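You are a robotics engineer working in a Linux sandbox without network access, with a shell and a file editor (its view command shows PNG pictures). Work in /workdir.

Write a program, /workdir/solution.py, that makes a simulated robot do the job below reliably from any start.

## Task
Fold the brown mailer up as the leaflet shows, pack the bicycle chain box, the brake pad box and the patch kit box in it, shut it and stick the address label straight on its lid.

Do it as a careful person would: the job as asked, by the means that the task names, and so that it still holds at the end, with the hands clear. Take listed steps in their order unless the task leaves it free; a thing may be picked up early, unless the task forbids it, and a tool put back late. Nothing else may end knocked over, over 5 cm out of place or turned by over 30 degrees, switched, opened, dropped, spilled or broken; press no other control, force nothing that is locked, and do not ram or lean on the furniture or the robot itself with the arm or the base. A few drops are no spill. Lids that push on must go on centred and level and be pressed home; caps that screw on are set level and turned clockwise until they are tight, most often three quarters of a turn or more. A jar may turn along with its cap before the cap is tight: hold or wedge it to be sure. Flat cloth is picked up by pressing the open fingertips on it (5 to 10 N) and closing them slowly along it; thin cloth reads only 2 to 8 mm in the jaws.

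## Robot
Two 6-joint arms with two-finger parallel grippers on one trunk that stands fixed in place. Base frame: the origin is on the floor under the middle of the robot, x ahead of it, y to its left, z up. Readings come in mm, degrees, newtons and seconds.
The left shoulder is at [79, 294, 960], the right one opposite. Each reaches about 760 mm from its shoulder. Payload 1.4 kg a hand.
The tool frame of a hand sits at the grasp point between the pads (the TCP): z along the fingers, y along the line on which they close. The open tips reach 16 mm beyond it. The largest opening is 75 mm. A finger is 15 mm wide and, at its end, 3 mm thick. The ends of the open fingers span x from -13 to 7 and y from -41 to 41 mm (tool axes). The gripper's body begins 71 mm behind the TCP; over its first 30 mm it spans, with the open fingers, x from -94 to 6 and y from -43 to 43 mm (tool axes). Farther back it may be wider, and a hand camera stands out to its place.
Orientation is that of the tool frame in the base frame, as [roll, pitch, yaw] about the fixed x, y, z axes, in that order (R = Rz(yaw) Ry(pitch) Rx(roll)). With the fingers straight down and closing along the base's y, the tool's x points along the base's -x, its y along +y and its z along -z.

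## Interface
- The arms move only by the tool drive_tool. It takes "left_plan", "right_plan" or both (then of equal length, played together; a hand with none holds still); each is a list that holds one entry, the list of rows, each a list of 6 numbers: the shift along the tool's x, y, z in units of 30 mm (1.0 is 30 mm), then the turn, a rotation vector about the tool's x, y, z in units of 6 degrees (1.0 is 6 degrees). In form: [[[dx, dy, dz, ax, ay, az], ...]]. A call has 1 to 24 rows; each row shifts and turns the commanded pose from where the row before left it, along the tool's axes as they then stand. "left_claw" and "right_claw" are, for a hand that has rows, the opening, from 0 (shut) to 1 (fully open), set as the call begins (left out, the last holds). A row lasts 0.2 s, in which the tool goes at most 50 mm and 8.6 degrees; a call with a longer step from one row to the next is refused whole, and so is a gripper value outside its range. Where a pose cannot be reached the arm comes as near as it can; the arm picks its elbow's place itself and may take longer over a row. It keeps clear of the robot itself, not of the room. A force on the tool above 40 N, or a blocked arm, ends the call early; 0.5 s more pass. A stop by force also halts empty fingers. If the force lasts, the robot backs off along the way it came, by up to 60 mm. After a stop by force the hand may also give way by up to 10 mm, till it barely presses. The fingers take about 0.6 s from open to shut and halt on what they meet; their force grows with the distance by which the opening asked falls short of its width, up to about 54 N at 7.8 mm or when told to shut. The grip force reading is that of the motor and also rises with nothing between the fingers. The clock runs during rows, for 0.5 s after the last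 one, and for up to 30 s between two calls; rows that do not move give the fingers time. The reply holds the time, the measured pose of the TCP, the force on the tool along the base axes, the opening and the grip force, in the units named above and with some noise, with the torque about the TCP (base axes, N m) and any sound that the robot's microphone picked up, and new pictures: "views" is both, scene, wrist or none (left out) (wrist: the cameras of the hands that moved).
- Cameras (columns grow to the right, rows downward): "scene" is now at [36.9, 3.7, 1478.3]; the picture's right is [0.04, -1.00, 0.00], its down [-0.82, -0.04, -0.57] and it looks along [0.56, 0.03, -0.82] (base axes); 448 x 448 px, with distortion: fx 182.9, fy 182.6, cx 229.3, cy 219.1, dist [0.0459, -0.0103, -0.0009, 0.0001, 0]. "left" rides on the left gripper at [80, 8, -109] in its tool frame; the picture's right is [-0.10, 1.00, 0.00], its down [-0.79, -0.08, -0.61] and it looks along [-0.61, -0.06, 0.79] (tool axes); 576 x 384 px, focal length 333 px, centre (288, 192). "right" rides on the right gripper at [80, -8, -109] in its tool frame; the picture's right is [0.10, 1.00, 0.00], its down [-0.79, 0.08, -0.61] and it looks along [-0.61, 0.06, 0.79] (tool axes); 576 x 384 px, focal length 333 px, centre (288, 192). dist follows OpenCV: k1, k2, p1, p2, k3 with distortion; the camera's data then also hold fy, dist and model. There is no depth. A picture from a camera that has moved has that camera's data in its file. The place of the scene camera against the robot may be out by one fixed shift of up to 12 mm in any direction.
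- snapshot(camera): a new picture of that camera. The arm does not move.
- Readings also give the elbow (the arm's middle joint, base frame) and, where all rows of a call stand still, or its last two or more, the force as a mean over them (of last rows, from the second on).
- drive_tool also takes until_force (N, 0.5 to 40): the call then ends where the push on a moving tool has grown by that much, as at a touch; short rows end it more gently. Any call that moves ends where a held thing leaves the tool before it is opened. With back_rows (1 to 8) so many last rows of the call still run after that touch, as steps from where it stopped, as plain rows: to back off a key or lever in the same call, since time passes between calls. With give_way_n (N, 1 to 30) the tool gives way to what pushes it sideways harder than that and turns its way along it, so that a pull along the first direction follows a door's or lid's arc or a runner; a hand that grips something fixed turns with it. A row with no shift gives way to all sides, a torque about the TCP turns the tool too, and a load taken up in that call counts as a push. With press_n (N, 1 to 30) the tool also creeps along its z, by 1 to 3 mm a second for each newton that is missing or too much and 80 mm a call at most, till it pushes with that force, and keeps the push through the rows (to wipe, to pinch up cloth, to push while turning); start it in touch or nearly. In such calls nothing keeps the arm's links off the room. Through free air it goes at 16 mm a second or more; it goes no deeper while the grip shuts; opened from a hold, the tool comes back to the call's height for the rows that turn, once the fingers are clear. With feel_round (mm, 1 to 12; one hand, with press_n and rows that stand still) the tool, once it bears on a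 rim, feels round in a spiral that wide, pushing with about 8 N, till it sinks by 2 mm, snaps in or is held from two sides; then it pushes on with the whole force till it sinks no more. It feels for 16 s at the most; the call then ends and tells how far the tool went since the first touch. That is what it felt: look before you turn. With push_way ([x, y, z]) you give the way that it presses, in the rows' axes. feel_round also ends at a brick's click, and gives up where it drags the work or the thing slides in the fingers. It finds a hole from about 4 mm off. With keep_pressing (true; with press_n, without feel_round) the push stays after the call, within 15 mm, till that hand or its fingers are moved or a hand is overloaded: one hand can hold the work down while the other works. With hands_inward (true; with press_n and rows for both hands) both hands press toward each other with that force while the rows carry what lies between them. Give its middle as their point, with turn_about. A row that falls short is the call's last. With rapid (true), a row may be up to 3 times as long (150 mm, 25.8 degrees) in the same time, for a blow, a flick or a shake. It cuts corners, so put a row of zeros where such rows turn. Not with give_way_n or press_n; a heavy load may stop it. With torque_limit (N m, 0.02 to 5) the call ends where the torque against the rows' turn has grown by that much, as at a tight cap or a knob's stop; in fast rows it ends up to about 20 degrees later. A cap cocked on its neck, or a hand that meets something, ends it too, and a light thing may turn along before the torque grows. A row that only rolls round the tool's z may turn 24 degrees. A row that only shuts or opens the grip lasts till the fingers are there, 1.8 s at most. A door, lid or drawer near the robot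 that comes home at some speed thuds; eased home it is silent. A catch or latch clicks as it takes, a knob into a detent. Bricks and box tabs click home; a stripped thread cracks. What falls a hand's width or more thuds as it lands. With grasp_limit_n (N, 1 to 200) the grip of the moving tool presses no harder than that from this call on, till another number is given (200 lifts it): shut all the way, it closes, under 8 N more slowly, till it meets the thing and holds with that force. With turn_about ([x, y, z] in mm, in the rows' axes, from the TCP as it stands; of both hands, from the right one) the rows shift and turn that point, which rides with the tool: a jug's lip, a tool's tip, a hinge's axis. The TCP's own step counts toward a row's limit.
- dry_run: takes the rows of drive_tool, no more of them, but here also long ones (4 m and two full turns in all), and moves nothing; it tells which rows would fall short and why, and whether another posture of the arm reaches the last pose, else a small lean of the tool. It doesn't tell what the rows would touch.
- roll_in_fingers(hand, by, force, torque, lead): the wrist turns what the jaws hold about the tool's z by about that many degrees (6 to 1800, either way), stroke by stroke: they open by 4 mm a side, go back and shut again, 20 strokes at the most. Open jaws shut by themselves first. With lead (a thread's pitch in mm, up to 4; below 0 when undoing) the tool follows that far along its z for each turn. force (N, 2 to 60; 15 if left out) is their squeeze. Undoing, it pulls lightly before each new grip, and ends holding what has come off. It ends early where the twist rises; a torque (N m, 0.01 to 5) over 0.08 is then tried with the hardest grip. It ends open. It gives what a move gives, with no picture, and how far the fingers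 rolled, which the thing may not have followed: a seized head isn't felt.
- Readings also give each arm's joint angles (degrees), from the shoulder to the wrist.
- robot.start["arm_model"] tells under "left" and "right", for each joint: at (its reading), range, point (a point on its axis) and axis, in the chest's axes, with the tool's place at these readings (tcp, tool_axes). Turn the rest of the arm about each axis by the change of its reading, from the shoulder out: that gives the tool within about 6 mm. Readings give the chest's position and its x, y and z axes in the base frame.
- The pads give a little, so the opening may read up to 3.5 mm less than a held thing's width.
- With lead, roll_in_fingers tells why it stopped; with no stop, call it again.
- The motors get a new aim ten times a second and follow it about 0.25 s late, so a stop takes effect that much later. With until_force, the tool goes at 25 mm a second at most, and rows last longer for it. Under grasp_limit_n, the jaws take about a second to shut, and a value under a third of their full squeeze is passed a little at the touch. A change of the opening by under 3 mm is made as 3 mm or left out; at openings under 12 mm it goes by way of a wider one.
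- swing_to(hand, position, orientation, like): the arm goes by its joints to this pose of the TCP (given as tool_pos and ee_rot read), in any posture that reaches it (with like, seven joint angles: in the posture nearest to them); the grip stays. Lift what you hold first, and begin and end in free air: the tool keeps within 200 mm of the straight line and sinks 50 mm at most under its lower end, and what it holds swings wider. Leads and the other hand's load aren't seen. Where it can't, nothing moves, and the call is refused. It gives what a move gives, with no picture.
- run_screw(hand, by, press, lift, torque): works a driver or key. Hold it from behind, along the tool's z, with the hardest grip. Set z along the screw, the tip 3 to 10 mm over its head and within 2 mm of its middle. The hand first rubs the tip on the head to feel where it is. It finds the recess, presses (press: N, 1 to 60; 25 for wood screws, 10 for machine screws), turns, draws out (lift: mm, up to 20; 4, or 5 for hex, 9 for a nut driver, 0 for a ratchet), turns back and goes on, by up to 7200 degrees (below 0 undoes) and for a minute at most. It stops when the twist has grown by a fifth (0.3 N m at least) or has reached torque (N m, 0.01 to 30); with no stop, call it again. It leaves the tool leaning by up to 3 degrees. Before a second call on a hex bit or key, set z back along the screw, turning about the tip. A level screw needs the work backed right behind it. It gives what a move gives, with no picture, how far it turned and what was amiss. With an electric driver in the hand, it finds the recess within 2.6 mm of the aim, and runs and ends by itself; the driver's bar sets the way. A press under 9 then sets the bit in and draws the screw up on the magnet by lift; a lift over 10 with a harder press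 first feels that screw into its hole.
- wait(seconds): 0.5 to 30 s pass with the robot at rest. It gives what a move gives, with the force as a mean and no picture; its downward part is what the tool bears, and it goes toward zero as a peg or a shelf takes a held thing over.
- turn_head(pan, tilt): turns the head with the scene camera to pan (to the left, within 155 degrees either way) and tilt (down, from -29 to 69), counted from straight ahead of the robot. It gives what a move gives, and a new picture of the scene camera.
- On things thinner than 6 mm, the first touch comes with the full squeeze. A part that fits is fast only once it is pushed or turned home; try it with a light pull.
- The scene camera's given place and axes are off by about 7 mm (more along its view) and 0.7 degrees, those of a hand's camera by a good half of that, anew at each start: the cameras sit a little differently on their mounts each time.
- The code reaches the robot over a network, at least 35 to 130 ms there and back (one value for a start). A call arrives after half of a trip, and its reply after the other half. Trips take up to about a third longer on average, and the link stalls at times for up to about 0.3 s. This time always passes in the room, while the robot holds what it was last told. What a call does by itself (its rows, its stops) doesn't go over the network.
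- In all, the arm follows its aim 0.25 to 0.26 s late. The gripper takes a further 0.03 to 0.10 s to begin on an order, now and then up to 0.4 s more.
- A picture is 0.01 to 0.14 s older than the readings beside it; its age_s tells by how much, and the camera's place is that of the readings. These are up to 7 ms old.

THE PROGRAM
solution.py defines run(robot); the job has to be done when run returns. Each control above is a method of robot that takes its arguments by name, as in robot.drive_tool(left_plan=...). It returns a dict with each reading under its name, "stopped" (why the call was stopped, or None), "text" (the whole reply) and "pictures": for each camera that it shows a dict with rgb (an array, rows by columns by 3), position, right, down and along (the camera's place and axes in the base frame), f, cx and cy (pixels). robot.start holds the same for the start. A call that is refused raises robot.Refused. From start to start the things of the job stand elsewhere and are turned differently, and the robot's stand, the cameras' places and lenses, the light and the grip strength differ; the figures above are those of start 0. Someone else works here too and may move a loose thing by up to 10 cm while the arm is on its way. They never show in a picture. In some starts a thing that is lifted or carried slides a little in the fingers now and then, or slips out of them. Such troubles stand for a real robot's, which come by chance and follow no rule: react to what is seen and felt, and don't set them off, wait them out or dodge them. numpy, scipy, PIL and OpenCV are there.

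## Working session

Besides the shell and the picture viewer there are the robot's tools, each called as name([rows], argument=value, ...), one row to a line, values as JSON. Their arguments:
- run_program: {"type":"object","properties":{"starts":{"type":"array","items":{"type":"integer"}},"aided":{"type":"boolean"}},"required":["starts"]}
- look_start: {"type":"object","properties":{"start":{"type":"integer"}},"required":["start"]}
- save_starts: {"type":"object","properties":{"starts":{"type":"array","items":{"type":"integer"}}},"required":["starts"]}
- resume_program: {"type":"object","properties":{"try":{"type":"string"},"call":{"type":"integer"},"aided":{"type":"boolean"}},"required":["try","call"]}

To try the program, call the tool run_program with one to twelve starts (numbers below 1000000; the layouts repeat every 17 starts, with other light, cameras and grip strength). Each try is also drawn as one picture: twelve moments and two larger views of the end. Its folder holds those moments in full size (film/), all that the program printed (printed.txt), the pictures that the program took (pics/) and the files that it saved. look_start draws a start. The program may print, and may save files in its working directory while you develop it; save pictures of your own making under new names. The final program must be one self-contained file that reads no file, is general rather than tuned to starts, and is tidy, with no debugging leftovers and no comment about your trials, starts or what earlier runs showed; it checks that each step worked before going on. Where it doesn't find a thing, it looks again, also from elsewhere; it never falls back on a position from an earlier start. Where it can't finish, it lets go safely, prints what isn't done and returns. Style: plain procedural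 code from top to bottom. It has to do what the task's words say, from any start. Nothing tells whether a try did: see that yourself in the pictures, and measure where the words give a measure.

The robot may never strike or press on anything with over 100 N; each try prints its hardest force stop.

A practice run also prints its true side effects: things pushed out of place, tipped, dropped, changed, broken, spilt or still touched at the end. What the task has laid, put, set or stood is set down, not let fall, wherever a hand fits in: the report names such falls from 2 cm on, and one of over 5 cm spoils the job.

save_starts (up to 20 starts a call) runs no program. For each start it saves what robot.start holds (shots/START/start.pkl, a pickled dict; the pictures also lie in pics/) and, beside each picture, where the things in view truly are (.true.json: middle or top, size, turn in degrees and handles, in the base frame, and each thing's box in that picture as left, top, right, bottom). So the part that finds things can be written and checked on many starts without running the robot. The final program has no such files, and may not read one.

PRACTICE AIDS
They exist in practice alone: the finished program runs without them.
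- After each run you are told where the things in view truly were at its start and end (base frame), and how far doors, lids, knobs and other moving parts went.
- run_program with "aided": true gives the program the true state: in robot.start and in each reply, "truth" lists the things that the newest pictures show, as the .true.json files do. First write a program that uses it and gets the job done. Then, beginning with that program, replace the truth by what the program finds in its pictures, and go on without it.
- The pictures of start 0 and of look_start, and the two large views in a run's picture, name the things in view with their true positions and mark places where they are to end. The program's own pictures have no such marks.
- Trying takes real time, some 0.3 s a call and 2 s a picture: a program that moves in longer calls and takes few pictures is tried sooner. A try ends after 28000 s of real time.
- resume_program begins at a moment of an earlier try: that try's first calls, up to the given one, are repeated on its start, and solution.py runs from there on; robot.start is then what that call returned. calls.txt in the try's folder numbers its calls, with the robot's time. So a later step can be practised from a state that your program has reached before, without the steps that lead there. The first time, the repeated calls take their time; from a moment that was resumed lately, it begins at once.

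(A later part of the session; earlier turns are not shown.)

```bash
cd /workdir; cat final/e_walls.py; cat dev/hooks.py
```

```text
#: Holding the mailer down and moving it
TIP_EDGE = np.array([5, 0, 16.])
CREASES = {'front': np.array([0, -49.2, 1.5]), 'back': np.array([0, 49.2, 1.5]), 'side': np.array([88.4, 0, 1.5])}
def rising(wall, a):
    """The direction in which a wall points when it is folded up by a."""
    return {'front': -Y, 'back': Y, 'side': X}[wall]*cos(a)+Z*sin(a)
def blank(): return bool(max(S['angles']['front'], S['angles']['back']) < 25)
def expect(angles): S['angles'] = {**S['angles'], **angles}
def press(hand, point, R, force, tip=TIP, height=45):
    """Holds the mailer down at a point with the shut fingertips."""
    travel(hand, put(hand, point+height*Z, R, tip), 0); sight(hand); pose = put(hand, point, R, tip)
    go(hand, moved(pose, 8*Z), pose, pushing(hand, pose, -force*Z, tip), step=8, rest=1); S['held'][hand] = pose
def release(hand, height=50):
    pose = S['held'].pop(hand); go(hand, pose, moved(pose, height*Z), step=12)
def hold_flap(hand, force): press(hand, np.array([114, 12, 3]), facing(hand, (-.533, .308, -.788), (-.5, -.866, 0)), force, height=25)
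def hold_floor(hand): press(hand, np.array([23, -3, 3]), leaning(hand, 90, 35.5, 7), 22)
def side_hand(hand, out, near=37): return facing(hand, (-sin(out)*cos(near), sin(near), -cos(out)*cos(near)), (-sin(out)*sin(near), -cos(near), -cos(out)*sin(near)))
def hold_wall(hand):
    """Pinches a locked side wall and bears down on it."""
    def at(z): return put(hand, (85, 4-z/2, z), side_hand(hand, 0, 42))
    travel(hand, at(85), 34); sight(hand); go(hand, at(70)); settle(hand, at(70)); go(hand, at(38), step=10, rest=1); grip(hand, 0, 5, grasp_limit_n=30)
    require(3 < width_of(hand) < 14, 'the side wall is not between the fingers')
    S['held'][hand] = pose_of(hand); go(hand, pushing(hand, pose_of(hand), -14*Z), step=8, rest=1); LOG('@wall', hand)
def leave_wall(hand):
    S['held'].pop(hand); relax(hand); grip(hand, 30, 3); withdraw(hand, 60); park(hand)
def slide(goal, force=8.):
    """Drags the mailer toward a place, at most 35 degrees round, with a fingertip of each hand."""
    start = S['place']; change = (goal-start)*1.12; change[2] = np.clip(wrap(goal[2]-start[2])*1.12, -35, 35); change[:2] *= min(1, 150/(norm(change[:2])+1))
    midway = rot_z(-start[2]-change[2]/2); across = midway@-Y; across *= min(105, 72/(abs(across[1])+1e-9)); ahead = 18*midway@X
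    if S['angles']['back'] > 20: across, ahead = 125*X, 0*X
    def touch(hand, share, R):
        place = start+change*share
        return with_tip(np.array([*place[:2], TABLE+CARD])+rot_z(place[2])@(ahead-SIDE[hand]*across), R)
    def room(turned):
        rooms = [7]
        for share in (0, .5, 1):
            poses = {hand: touch(hand, share, R) for hand, R in turned.items()}; arms = [beads(hand, moved(pose, 30*Z), 0) for hand, pose in poses.items()]
            rooms += [reach(hand, pose) for hand, pose in poses.items()]+[distance_to(blocks, *arm)/4 for arm in arms]+[gap_between(*arms)/3]
        return min(rooms+[distance_to(raised, *beads(hand, touch(hand, 0, R), 0))/2 for hand, R in turned.items() if raised])
    raised = [panel for panel in mailer_blocks() if panel[1][2] > TABLE+12]; blocks = fixed_blocks()+box_blocks(); leans = ((0, 15, 90), (0, 25, 90), (12, 25, 60), (12, 15, 60), (20, 30, 60), (20, 12, 30), (0, 35, 90))
    turned = max(({hand: turn([-SIDE[hand]*out, -near, 0])@rot_z(-SIDE[hand]*yaw)@DOWN for hand in HANDS} for near, out, yaw in leans), key=room)
    for hand, R in turned.items(): travel(hand, moved(touch(hand, 0, R), 45*Z), 0)
    sight('left'); count = int((norm(change[:2])+2.2*abs(change[2]))/10)+2; paths = {}
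    for hand, R in turned.items():
        def dragging(share, pull):
            onward = touch(hand, share+.5, R)[0]-touch(hand, share-.5, R)[0]
            return pushing(hand, touch(hand, share, R), force*(.55*pull*unit(onward)*min(1, norm(onward)/10)-Z))
        poses = [moved(touch(hand, 0, R), z*Z) for z in (35, 25, 16, 8, 0)]+[dragging(0, 0)]*3+[dragging(share, 1) for share in np.linspace(0, 1, count)]
        poses += [dragging(1, 1), dragging(1, 0)]+[moved(touch(hand, 1, R), z*Z) for z in (0, 10, 25, 45)]
        rows = [reading_for(hand, pose) for pose in poses]; paths[hand] = [row for a, b in zip([S['command'][hand]]+rows, rows) for row in (between(a, b, .5), b)]
    drive(paths); S['place'] = start+change/1.12; park(*HANDS); look()
def carry(goal):
    """Takes the front wall between the fingers and moves the mailer to a place."""
    def holding(hand, slant, share):
        pose = on_wall(hand, 'front', min(S['angles']['front'], 90), 25, 38, slant); middle = spot(hand, 0*Z); change = (goal-S['place'])*share; T = rot_z(change[2])
        return middle+change*[1, 1, 0]+T@(pose[0]-middle), T@pose[1]
    def room(option): return min(8, *[reach(option[0], holding(*option, share)) for share in (0, 1)], distance_to(surroundings(), *beads(option[0], holding(*option, 0), 30)))
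    hand, slant = max([(hand, slant) for slant in (35, 20, 50) for hand in HANDS], key=room)
    travel(hand, backed(holding(hand, slant, 0), 45), 30); sight(hand); go(hand, holding(hand, slant, 0), step=12); settle(hand, holding(hand, slant, 0)); grip(hand, 0, 5, grasp_limit_n=20)
    go(hand, *[moved(holding(hand, slant, share), sag(hand)) for share in (.25, .5, .75, 1)], step=10, twist=3, rest=1); settle(hand, holding(hand, slant, 1))
    S['place'] = goal; relax(hand); grip(hand, 30, 3); withdraw(hand, 50); park(hand); look()
def misplaced(goal, distance=14, angle=4): return norm((S['place']-goal)[:2]) > distance or abs(wrap(S['place'][2]-goal[2])) > angle
def bring_to(goal, distance=14, angle=4):
    for _ in range(8):
        if not misplaced(goal, distance, angle): return
        if S['angles']['front'] > 60: carry(goal)
        else: slide(goal)
    require(not misplaced(goal, 2*distance, 2*angle), 'the mailer could not be moved to a place to work on it')
#: The front and back walls. Card springs back by two fifths, so each crease is bent far past square
def tip_up():
    """With the back wall held down, lifts the front edge by friction so that the floor stays tilted."""
    hand = 'right'; force = 7.5; pivot = np.array([62, 49.2, 0])
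    R = facing(hand, (0, sin(6.5), -cos(6.5)), X); tip = finger(hand, R, 50, -Y)
    def arc(a, r): return put(hand, pivot+r*rising('front', a), R, tip)
    def push(a, r, inward, up): return pushing(hand, arc(a, r), way(hand, -inward*(rising('front', a)+.2*X)+up*rising('front', a+90)), tip)
    def radius(): return norm((got(hand, tip)-pivot)[1:])
    travel(hand, moved(arc(0, 162), 35*Z), 50); sight(hand)
    go(hand, moved(arc(0, 162), 6*Z), push(0, 162, 0, -2), step=8, rest=1)
    go(hand, push(0, 155, 1, -2), push(0, 155, .6*force, -2), step=6, rest=1)
    go(hand, push(0, radius(), force, -2), step=6, rest=1)
    for a in range(6, 47, 8): go(hand, push(a, radius(), force, 1.5 if a > 8 else .7), step=5)
    LOG('@tipped', hand, tip); pause(2); r = radius()
    go(hand, *[push(46-22*share, r, force*(1-share), 1.5*(1-share)) for share in (.25, .5, .75, 1)], arc(24, r+22), step=6)
    look({'floor': 20}, (hand,))
def wall_hand(hand, along, slant): return facing(hand, -cos(slant)*along-sin(slant)*X, cos(slant)*X-sin(slant)*along)
def on_wall(hand, wall, a, out, up, slant):
    """The pose that pinches a wall folded by a, this far out to the side and up from its crease."""
    sideways = np.interp(a, [120, 160], [0, -25]); edge = cos(sideways)*X+sin(sideways)*rising(wall, a+90); along = rising(wall, a)
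    return put(hand, CREASES[wall]+85*X+(out-85)*edge+up*along, facing(hand, -cos(slant)*along-sin(slant)*edge, cos(slant)*edge-sin(slant)*along))
def bend_pinched(hand, wall, hold, first, most, force, places):
    """Bends a pinched wall to the angle most and eases it back, moving the mailer through the two places meanwhile."""
    def bent(a, down): return pushing(hand, on_wall(hand, wall, a, *hold), -down*Z)
    def angle():
        normal = pose_of(hand)[1][:, 1]@axes_for(hand)
        return atan(-normal@rising(wall, 0), normal[2]) % 180
    start = S['place']; path = []; a = most
    for share in np.linspace(0, 1, 11):
        S['place'] = start+(places[0]-start)*min(1, 1.6*share); path.append(bent(first+(most-first)*share, force*share**2))
    go(hand, *path, twist=5, rest=1)
    for _ in range(3):
        if abs(most-angle()) > 1.5: a += most-angle(); go(hand, bent(a, force), rest=1)
    LOG('@bent', hand, angle()); pause(3); path = []
    for share in np.linspace(0, 1, 8):
        S['place'] = places[0]+(places[1]-places[0])*max(0, 2*share-1); path.append(bent(a+(.585*most+2-a)*min(1, 1.3*share), 0))
    go(hand, *path, rest=1); relax(hand); grip(hand, 30, 3); withdraw(hand, 60)
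def raise_walls():
    """Tilts the floor up, takes the front wall and stands the mailer on its back wall, which bends both creases."""
    bring_to(S['stages']['flat'], 12, 3); hand = 'right'; bent = S['angles']['floor']+S['angles']['back']
    press('left', np.array([34, 96, 3]), facing('left', (-.78, -.19, -.596), X), 22, TIP_EDGE)
    if bent > 8: look({'floor': bent, 'back': 0}, (hand,))
    for _ in range(2):
        if S['angles']['floor'] < 12: tip_up()
    tilt = S['angles']['floor']; require(tilt >= 12, 'the front edge did not stay up')
    def carrying(a, wall=None):
        along = rising('front', np.interp(a, [20, 55, 90, 112], [45, 66, 92, 112]) if wall is None else wall)
        return put(hand, CREASES['back']+55*X+98.4*rising('front', a)+28*along, wall_hand(hand, along, 35))
    def taking(): return put(hand, CREASES['back']+55*X+126.4*rising('front', tilt), wall_hand(hand, rising('front', 48), 35))
    travel(hand, backed(taking(), 70), 40); sight(hand); go(hand, taking(), step=12); settle(hand, taking()); grip(hand, 0, 5)
    track(hand, *[carrying(a) for a in (22, 34, 46, 58, 70, 80, 90, 98, 105, 105)]); LOG('@stood', hand); pause(3)
    ease(hand, *[carrying(a) for a in (95, 80, 66)], step=12); expect({'floor': 66})
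    release('left', 20); go('left', put('left', (110, 96, 80), aim_of('left')[1], TIP_EDGE)); park('left')
    go(hand, *[carrying(a, 70) for a in (50, 35, 20, 10, 5)], step=12); S['place'] = S['stages']['stood']; expect({'floor': 0})
    go(hand, carrying(5, 70), carrying(0, 70), step=8, twist=3, rest=1)
    bend_pinched(hand, 'front', (55, 28, 35), 70, 85, 4, [S['place']]*2); expect({'front': 47, 'back': 50}); park(hand); look()
def fold_back():
    """Pinches the back wall by its left ear and bends it over."""
    bring_to(S['stages']['stood'], 35, 9); hand = 'left'; rest = S['angles']['back']; a = max(rest, 52); hold = (97, 42, 57)
    def taking(): return moved(on_wall(hand, 'back', a, *hold), way(hand, 80*(rising('back', rest)-rising('back', a)))*[1, 1, .3])
    travel(hand, backed(taking(), 50), 40); sight(hand); settle(hand, backed(taking(), 50)); track(hand, backed(taking(), 25), taking()); grip(hand, 0, 5)
    bend_pinched(hand, 'back', hold, a, 152, 7, [S['stages']['over'], S['stages']['work']-[-2, -4, 4]]); expect({'back': 84}); park(hand); look()
def fold_front():
    """Pushes the front wall over with a fingertip while the other hand holds a side flap."""
    bring_to(S['stages']['work']); hold_flap('left', 28); hand = 'right'; R = wall_hand(hand, rising('front', 54), 25); first = min(S['angles']['front']-18, 70)
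    def behind(a): return put(hand, CREASES['front']-45*X+46*rising('front', a)-4.5*rising('front', a+90), R)
    travel(hand, backed(behind(first), 50), 0); sight(hand); go(hand, behind(first), step=12)
    track(hand, *[behind(a) for a in np.linspace(first, 151, 9)[1:]]); arrive(hand, behind(151)); LOG('@front', hand); pause(3)
    ease(hand, *[behind(a) for a in np.linspace(151, 85, 6)[1:]], step=10); go(hand, behind(70), backed(behind(70), 50))
    expect({'front': 87, **{hand+' front ear': -13 for hand in HANDS}}); park(hand); release('left', 25); park('left'); look()
#: The ears. Each row of a table gives a fold angle and how the hand leans there
EAR_LEANS = {'back': [(20, 12, 43, 27), (60, -8, 44, 28), (100, -24, 47, 29), (135, -32, 48, 30)], 'front': [(0, -45, 42, 26), (70, -30, 48, 22), (145, -30, 50, 20)]}
def lean_from(table, hand, a):
    angles, *leans = zip(*table)
    return leaning(hand, *[np.interp(a, angles, column) for column in leans])
def fold_ear(hand, wall):
    """Pushes an ear round from behind. Its wall gives way to upright at first; at the end a low push spares the wall."""
    def behind(a):
        upright = np.interp(a, [first+15, first+45, 90, 140], [rest, 91, 89, max(rest, 80)]); up = np.interp(a, [40, 115], [26, 13]) if wall == 'back' else 15
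        inward = rising(wall, upright+90); outside = sin(a)*X-cos(a)*inward; R = lean_from(EAR_LEANS[wall], hand, a)
        return put(hand, CREASES[wall]+85*X+up*rising(wall, upright)+36*(cos(a)*X+sin(a)*inward)+1.5*outside, R, nose(hand, R, -outside))
    first = max(S['angles'][hand+' '+wall+' ear']-29, -38); rest = S['angles'][wall]
    travel(hand, backed(behind(first), 55), 0); sight(hand); go(hand, behind(first), step=12)
    go(hand, *[behind(a) for a in np.linspace(first+15, 128, 10)], step=5); track(hand, behind(142), limit=6); arrive(hand, behind(142), 2, 3, limit=6); LOG('@ear', hand); pause(2)
    ease(hand, *[behind(a) for a in (120, 97, 75)], step=10); go(hand, behind(60), backed(behind(60), 55)); expect({hand+' '+wall+' ear': 79})
def open_ears(hand): return [wall for wall in ('back', 'front') if S['angles'][hand+' '+wall+' ear'] < 67 and S['angles'][hand+' outer'] < 20]
def fold_ears(hand):
    holder = OTHER[hand]; bring_to(S['stages']['work'])
    if holder in S['locked']: hold_wall(holder)
    else: hold_flap(holder, 18)
    for wall in open_ears(hand): fold_ear(hand, wall)
    park(hand)
    if holder in S['locked']: leave_wall(holder)
    else: release(holder, 25); park(holder)
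    look()
import pickle, traceback, time, sys
np.set_printoptions(precision=1, suppress=True, linewidth=250)
D = dict(out=None, known={}, truth={}, calls=0, states={}, shots=[], base=0)
KEY = {'front': 'fw', 'back': 'bw', 'lid': 'l', 'tuck': 'tf'}
for _h in HANDS: KEY.update({_h+' '+n: _h[0]+k for n, k in (('front ear', 'fe'), ('back ear', 'be'), ('wing', 'lw'), ('outer', 'ow'), ('top', 'wt'), ('inner', 'iw'))})
def fmt(v):
    if isinstance(v, (float, np.floating)): return '%.2f' % v if abs(v) < 1 else '%.1f' % v
    if isinstance(v, list): return '['+' '.join(map(fmt, v))+']'
    return ' '.join(str(v).split())
def true_place(name='brown mailer'):
    t = D['truth'].get(name); return None if t is None else np.array([*t['centre'][:2], t['yaw']])
def true_angles(): return ' '.join('%s%s%d' % (k, '=' if k in D['fresh'] else '~', round(D['known'][k])) for k in KEY.values() if abs(D['known'].get(k, 0)) > 3)
def LOG(tag, *a):
    extra = ''
    if tag == 'route' and a[2] > 5 or tag in ('mount', 'things'): return
    if tag == 'errors': a = (a[0], a[1][:6], a[2][:6])
    if tag == 'route': a = (a[0], [int(i) for i in a[1]], a[2])
    if tag in ('look', 'sight', 'found') and D['known']:
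        off = {k: S['angles'][n]-D['known'][k] for n, k in KEY.items() if k in D['fresh']}; e = S['place']-true_place(); e[2] = wrap(e[2])
        extra = 'at %s err %s %s' % (S['place'].round(), e, ' '.join('%s%+d' % (k, v) for k, v in off.items() if abs(v) > 4))+(' | '+true_angles() if tag == 'look' else '')
        if S['angles']['floor'] > 1: extra += ' tilt %.0f' % S['angles']['floor']
    elif tag == 'look' : extra = 'at %s ' % S['place'].round()+' '.join('%s=%d' % (k, S['angles'][n]) for n, k in KEY.items() if abs(S['angles'][n]) > 3)
    if tag == 'look at' and D['known'] and a[1] is not None:
        t = true_place('address label' if a[0] == 'label' else a[0])
        if t is not None: e = a[1]-t; e[2] = wrap(e[2], 180); extra = 'err %s' % e
    if tag.startswith('@'):
        hand = a[0]; a = (hand[0], got(hand, *[x for x in a[1:2] if isinstance(x, np.ndarray)]).round(), (-np.array(S['read'][hand+'_wrist_force'])@axes_for(hand)).round(), 'w%.0f' % width_of(hand))+tuple(x for x in a[1:] if not isinstance(x, np.ndarray))
        if D['known'] and not tag.startswith('@@'):
            old = dict(D['known']); S['robot'].snapshot(camera=hand); t = D['truth']['brown mailer']
            extra = ' '.join('%s=%d' % (k, round(v)) for k, v in D['known'].items() if abs(v-old.get(k, 0)) > 1.5)+' B%s t%d' % ((true_place()-S['place']+D.get('gauge', 0)).round().astype(int), t['tilt'])
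    if tag == 'look' and D['known']: D['gauge'] = S['place']-true_place()
    print(D['base']+D['calls'], tag, *map(fmt, a), extra, file=D['out'], flush=True)
    if D.get('strict'):
        if tag == 'TROUBLE' or tag == 'STEP' and a[0] == D.get('step') and a[0][:4] not in ('movi', 'pack'): raise KeyError('strict')
        if tag == 'STEP': D['step'] = a[0]
class Recorder:
    def __init__(s, robot): s.r = robot; s.start = robot.start; s.Refused = robot.Refused
    def __getattr__(s, n):
        def g(**k):
            D['states'][D['base']+D['calls']] = keep = pickle.dumps({k: v for k, v in S.items() if k != 'robot'})
            r = getattr(s.r, n)(**k); D['calls'] += 1; T = r.get('truth')
            if n == 'dry_run': return r
            if n == 'snapshot':
                if T:
                    now = {''.join(w[0] for w in t['name'].split()[2:]): t['now'] for t in T if 'now' in t and t['name'].startswith('brown')}
                    D['fresh'] = set(now) | D.get('fresh', set()); D['known'].update(now); D['truth'].update({t['name']: t for t in T})
                pic = dict(r['pictures'][k['camera']]); pic['rgb'] = cv2.imencode('.webp', pic['rgb'], [cv2.IMWRITE_WEBP_QUALITY, 101])[1]
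                D['shots'].append(dict(call=D['base']+D['calls'], camera=k['camera'], pic=pic, known=dict(D['known']), truth=T, by=[f.name for f in traceback.extract_stack()[-5:-1]]))
            else:
                if not {'travel', 'park'} & {f.name for f in traceback.extract_stack()}: D['fresh'] = set()
                for l in r['text'].split('\n'):
                    if any(w in l for w in ('short', 'click', 'thud', 'topped', 'sound')): print(D['base']+D['calls'], '!!', l[-90:], file=D['out'], flush=True)
            return r
        return g
def again(robot, run, call):
    S.update(pickle.loads(pickle.load(open('/workdir/runs/%s/states.pkl' % run, 'rb'))[call])); S['robot'] = robot; D['base'] = call
    if 'time' in robot.start: S['read'] = robot.start
job = globals().get('run')
def run(robot):
    D['out'] = open('out.txt', 'w'); t0 = time.time(); c0 = time.process_time()
    try: globals().get('main', job)(Recorder(robot))
    except Exception: print('CRASH', [(f.name, f.lineno) for f in traceback.extract_tb(sys.exc_info()[2])[-5:]], repr(sys.exc_info()[1])[:200], file=D['out'])
    finally:
        D['states'][D['base']+D['calls']] = pickle.dumps({k: v for k, v in S.items() if k != 'robot'})
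        print('END calls', D['calls'], 'sim', S['read']['time'], 'real %d cpu %d' % (time.time()-t0, time.process_time()-c0), file=D['out'], flush=True)
        pickle.dump(D['states'], open('states.pkl', 'wb')); pickle.dump(D['shots'], open('shots.pkl', 'wb'))
def resume(robot, points):
    best = None
    for run, call in points:
        st = pickle.loads(pickle.load(open('/workdir/runs/%s/states.pkl' % run, 'rb'))[call]); d = norm(np.array(st['read']['right_tool_pos'])-robot.start['right_tool_pos'])+norm(np.array(st['read']['left_tool_pos'])-robot.start['left_tool_pos'])+abs(st['read']['time']-robot.start['time']) if 'right_tool_pos' in robot.start else abs(st['read']['time']-robot.start.get('time', 0))
        if best is None or d < best[0]: best = (d, run, call)
    again(robot, *best[1:]); print('RESUMED', best, file=D['out'], flush=True)
def once(name, first):
    real = globals()[name]
    def patched(*a): globals()[name] = real; return first(*a)
    globals()[name] = patched
def TAB(tag, hand, cams=None):
    fresh = set()
    for c in cams or (hand,):
        D['fresh'] = set(); S['robot'].snapshot(camera=c); fresh |= D['fresh']
    k = D['known']; h = hand[0]; ow, wt, iw = [k.get(h+n, 0) for n in ('ow', 'wt', 'iw')]
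    x = 88.4+55.2*cos(ow)+6.7*cos(ow+wt)+56.05*cos(ow+wt+iw); z = 55.2*sin(ow)+6.7*sin(ow+wt)+56.05*sin(ow+wt+iw)
    print(D['base']+D['calls'], tag, got(hand).round(), (-np.array(S['read'][hand+'_wrist_force'])@axes_for(hand)).round(), 'w%.1f g%.0f' % (width_of(hand), S['read'][hand+'_gripper_force']), '%.1f %.1f %.1f tab %.2f %.2f' % (ow, wt, iw, x, z), ' '.join('%s=%.1f' % (n, k[n]) for n in ('fw', 'bw') if n in fresh), '' if {h+'ow', h+'wt', h+'iw'} <= fresh else 'stale', 'CLICK' if S['clicks'] > D.get('clicks', 0) else '', file=D['out'], flush=True)
```

```bash
cd /workdir; cat final/f_sides.py
```

```text
#: The side walls: outer wall, top strip and inner wall, whose tab locks in a slot of the floor
ROLL = ((89, 78, 36), (89, 95, 35), (89, 112, 35), (89, 126, 36), (89, 138, 39), (89, 149, 42), (90, 158, 42))
def side_angles(hand): return [S['angles'][hand+' '+part] for part in ('outer', 'top', 'inner')]
def expect_side(hand, *angles): expect(dict(zip([hand+' '+part for part in ('outer', 'top', 'inner')], angles)))
def creased(hand): return sum(side_angles(hand)[1:]) > 38
def looks_shut(hand):
    outer, top, inner = side_angles(hand)
    return outer > 82 and top+inner > 155
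def lock_in(hand):
    S['locked'].add(hand); expect_side(hand, 90, 88, 92); expect({hand+' front ear': 90, hand+' back ear': 90})
def catch_side(hand, force=6.):
    """Lifts the flat flap's edge by friction, so that it stays far enough off the table for a fingertip."""
    R = side_hand(hand, 6.5, 32); tip = finger(hand, R, 50, X)+5*X; pivot = np.array([147, -18, 0.])
    def ray(a): return rising('side', a)
    def arc(a, r): return put(hand, pivot+r*ray(a), R, tip)
    def push(a, r, load): return pushing(hand, arc(a, r), way(hand, load), tip)
    def polar():
        x, _, z = got(hand, tip)-pivot
        return atan(z, x), math.hypot(x, z)
    travel(hand, moved(arc(0, 67), 40*Z), 50); sight(hand)
    go(hand, moved(arc(0, 67), 6*Z), push(0, 67, -2*Z), step=8, rest=1)
    go(hand, push(0, 59, -X-2*Z), push(0, 59, -.6*force*X-2*Z), step=6, rest=1)
    go(hand, push(0, polar()[1], -force*X-2*Z), step=6, rest=1)
    for nudge in range(12):
        a, r = polar(); LOG('@@catch', hand, tip, a, r); harder = 1+.08*max(0, nudge-4)
        if a > 40: break
        go(hand, push(max(a, 0)+(9 if a < 5 else 13 if a < 20 else 10), r, harder*(-force*ray(a+3)+min(2.4, .7+a/22)*ray(a+90))), step=5)
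    LOG('@caught', hand, tip); pause(1.5)
    go(hand, push(a-10, r, -.7*force*ray(a-10)), push(a-20, r, -.4*force*ray(a-20)), arc(a-27, r), arc(a-32, r+20), put(hand, (235, -18, 60), R, tip), step=7)
    expect_side(hand, 0, 6, 6)
def edge_of(hand):
    """Where the side flap's free edge is."""
    outer, top, inner = side_angles(hand)
    return CREASES['side']+55.2*rising('side', outer)+6.7*rising('side', outer+top)+53.5*rising('side', outer+top+inner)
def forking(hand, x, z, out, width, down=0.):
    """The outer fingertip of the parted jaws at this place by the side flap, bearing down with this force."""
    R = side_hand(hand, out); tip = finger(hand, R, width, X)
    return pushing(hand, put(hand, (x, 6, z), R, tip), way(hand, (-.3*down, 0, -down)), tip)
def crease_side(hand):
    """Takes the flap between the parted fingers and turns them upright. One fingertip holds the outer wall down, so the top crease bends."""
    x, _, z = edge_of(hand); width = float(np.clip(.74*z-.67*(x-144)+22, 40, 75)); inside = forking(hand, 146, 6, 48, width)
    travel(hand, forking(hand, 215, 45, 40, width), width); sight(hand); go(hand, forking(hand, 215, 14, 46, width), step=12); settle(hand, forking(hand, 214, 9, 46, width)); offset = sag(hand)*[1, 1, .6]
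    go(hand, *[moved(forking(hand, x, 5, 47, width), offset) for x in (211, 190)], step=6, rest=1); LOG('@under', hand, finger(hand, aim_of(hand)[1], width, X))
    track(hand, forking(hand, 168, 6, 48, width), inside, step=7, limit=7); arrive(hand, inside, 2, 2, limit=7); LOG('@in', hand, finger(hand, aim_of(hand)[1], width, X))
    for width in np.arange(18, width-5, 11)[::-1]: track(hand, forking(hand, 146, 6, 48, width), claw=width, limit=7)
    go(hand, *[forking(hand, 146, 5, out, 18, down) for out, down in ((36, 3), (22, 5), (8, 7), (-8, 7))], step=6, twist=4, rest=2); LOG('@creased', hand, finger(hand, aim_of(hand)[1], width, X)); pause(2)
    go(hand, *[forking(hand, 147, 5, out, 18, down) for out, down in ((6, 5), (22, 3), (36, 0))], step=8, twist=5); grip(hand, 45, 2); withdraw(hand, 80)
    look({hand+' outer': 0, hand+' top': 54, hand+' inner': 6}, (hand,))
def raise_side(hand):
    """Lifts the outer wall with one finger of the open hand, the flap swinging past the other."""
    def under(r, a, width=75):
        R = side_hand(hand, np.interp(a, [14, 72], [50, 58])-(75-width)/3)
        return put(hand, CREASES['side']+r*rising('side', a), R, finger(hand, R, width, X))
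    first = max(3, side_angles(hand)[0]-22); start = under(72 if first < 10 else 50, first)
    travel(hand, backed(start, 75), 75); sight(hand); go(hand, start, step=12, rest=1)
    if first < 10: track(hand, under(60, 3), under(51, 5), limit=8); arrive(hand, under(51, 5), 2, 2, limit=8)
    track(hand, *[under(r, a) for r, a in ((48.5, 14), (47.5, 26), (46, 42), (43.5, 58)) if a > first], step=7, limit=10)
    track(hand, under(41, 72), under(41, 83), limit=8); arrive(hand, under(41, 83), 2, 2, limit=8)
    track(hand, under(40, 84, 62), claw=62, rest=1, limit=8); LOG('@up', hand)
def rolling(hand, outer, fold, depth):
    """The pose and opening with one fingertip on the outer wall and one on the inner, depth mm past the top."""
    outside = CREASES['side']+38*rising('side', outer)+3.2*rising('side', outer-90)
    inside = CREASES['side']+55.2*rising('side', outer)+6.7*rising('side', outer+fold/2)+depth*rising('side', outer+fold)+3.2*rising('side', outer+fold-90)
    outside[2] = min(outside[2], inside[2]); span = inside-outside; width = norm(span)-3.4; R = side_hand(hand, atan(span[2], -span[0]), 40)
    return put(hand, outside+3*Y, R, finger(hand, R, width, X)), width
def roll_side(hand, stages):
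    for stage in stages:
        pose, width = rolling(hand, *stage); track(hand, pose, claw=width, rest=1, limit=9)
    LOG('@rolled', hand); require(tip_of(hand)[2] < (pose[0]+pose[1]@TIP)[2]+12, 'the fingers are caught on top of the side wall')
def draw_walls(hand):
    """Presses on both ears of this side and closes the jaws a little, which draws the front and back walls upright."""
    R = leaning(hand, 90, 15, 1); x = 86.5+27*cos(np.mean([S['angles'][hand+' '+wall+' ear'] for wall in ('front', 'back')]))
    def on_ears(inward, z, force=0): return pushing(hand, put(hand, (x-inward, 0, z), R), way(hand, -force*(Z+.07*X)))
    relax(OTHER[hand]); release(hand, 65)
    for aside in (0, 5, -5):
        go(hand, on_ears(-8, 85), claw=66, rest=1); sight(hand, 3); go(hand, on_ears(aside, 70), rest=1); settle(hand, on_ears(aside, 66))
        go(hand, on_ears(aside, 55), on_ears(aside+2, 54, 18), step=7, rest=1); LOG('@@ears', hand)
        if got(hand)[2] > 42: break
        relax(hand); go(hand, moved(aim_of(hand), (80-got(hand)[2])*Z), step=12)
    require(got(hand)[2] > 42, 'the fingers missed the ears')
    for width, z, inward in ((58, 53, 5), (51, 51, 8), (46, 50, 10)): go(hand, on_ears(aside+inward, z, 18), claw=width, rest=1)
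    S['held'][hand] = pose_of(hand); LOG('@drawn', hand)
def lock_side(hand):
    """Squeezes the double wall shut, then slides the eased jaws down it until its tab clicks into the slot."""
    holder = OTHER[hand]; pose = rolling(hand, 90, 178, 41)[0]; clicks = S['clicks']
    grip(hand, 0, 5, grasp_limit_n=9); LOG('@@closed', hand)
    if holder in S['locked']: go(holder, moved(S['held'][holder], 10*Z), step=10)
    go(hand, pose, claw=0, rest=2, grasp_limit_n=25); LOG('@@closed', hand)
    for squeeze in (9, 14, 7):
        go(hand, pose, claw=0, rest=6, grasp_limit_n=200); LOG('@squeezed', hand); closed = width_of(hand) < 9.6; held = pose_of(hand)
        for force in (9, 14, 18, 21):
            if not closed or S['clicks'] > clicks or got(hand)[2] < 11: break
            go(hand, pushing(hand, moved(held, -2*Z), -force*Z), claw=0, step=8, rest=3, grasp_limit_n=squeeze); LOG('@@push', hand, force)
        relax(hand)
        if S['clicks'] > clicks: return lock_in(hand)
        grip(hand, width_of(hand)+4, 3); go(hand, pose, step=8)
def leave_side(hand):
    """Takes the fingers off a side wall. One that is not locked springs against them, so the other hand holds the floor down."""
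    holder = OTHER[hand]; relax(hand)
    if hand not in S['locked'] and got(holder)[2] < 25: go(holder, pushing(holder, S['held'].get(holder, pose_of(holder)), -22*Z), step=10, rest=1)
    elif hand not in S['locked']: relax(holder); S['held'][holder] = pose_of(holder); release(holder, 45); hold_floor(holder)
    grip(hand, max(width_of(hand), 22 if hand in S['locked'] else 36), 3, grasp_limit_n=200); LOG('@leaving', hand); withdraw(hand, 65)
    if hand not in S['locked']: expect_side(hand, 65, 65, 70)
def straddle(hand):
    """Lowers the parted fingers over a double wall that stands shut but is not locked."""
    pose = rolling(hand, 90, 178, 41)[0]
    travel(hand, backed(pose, 85), 34); sight(hand); go(hand, backed(pose, 66)); settle(hand, backed(pose, 66)); go(hand, pose, step=10, rest=1)
def crease_top(hand):
    for _ in range(3):
        if creased(hand): return
        if edge_of(hand)[2] < 24: catch_side(hand)
        crease_side(hand)
    require(creased(hand), 'the top of the side wall did not bend')
def roll_in(hand, standing):
    """Brings a side wall up and over its ears, unless it stands so already, and locks it."""
    holder = OTHER[hand]
    if standing: straddle(hand)
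    else: raise_side(hand); roll_side(hand, ROLL[:3]); expect_side(hand, 90, 74, 34)
    if holder in S['locked']: go(holder, pushing(holder, S['held'][holder], -11*Z), step=10)
    else: draw_walls(holder)
    if not standing: roll_side(hand, ROLL[3:])
    expect_side(hand, 90, 75, 100); lock_side(hand)
def fold_side(hand):
    """A side wall counts as locked when its tab has clicked, or when it stands shut after being locked twice."""
    holder = OTHER[hand]; bring_to(S['stages']['work'], 25, 7); standing = looks_shut(hand); hold_floor(holder); crease_top(hand)
    try: roll_in(hand, standing)
    finally: leave_side(hand)
    if hand in S['locked']: seat_side(hand)
    park(hand); release(holder, 70); park(holder); look()
    if standing and looks_shut(hand): lock_in(hand)
def seat_side(hand):
    """Presses on a double wall's top so that its tab goes fully home."""
    def above(z, force=0): return pushing(hand, put(hand, (83.5, 0, z), side_hand(hand, 10, 40)), -force*Z)
    travel(hand, above(80), 0); sight(hand); go(hand, above(68), rest=1); settle(hand, above(66))
    go(hand, above(60), above(58, 8), above(58, 15), step=6, rest=3); LOG('@seated', hand); go(hand, above(60), above(100), step=10)
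```

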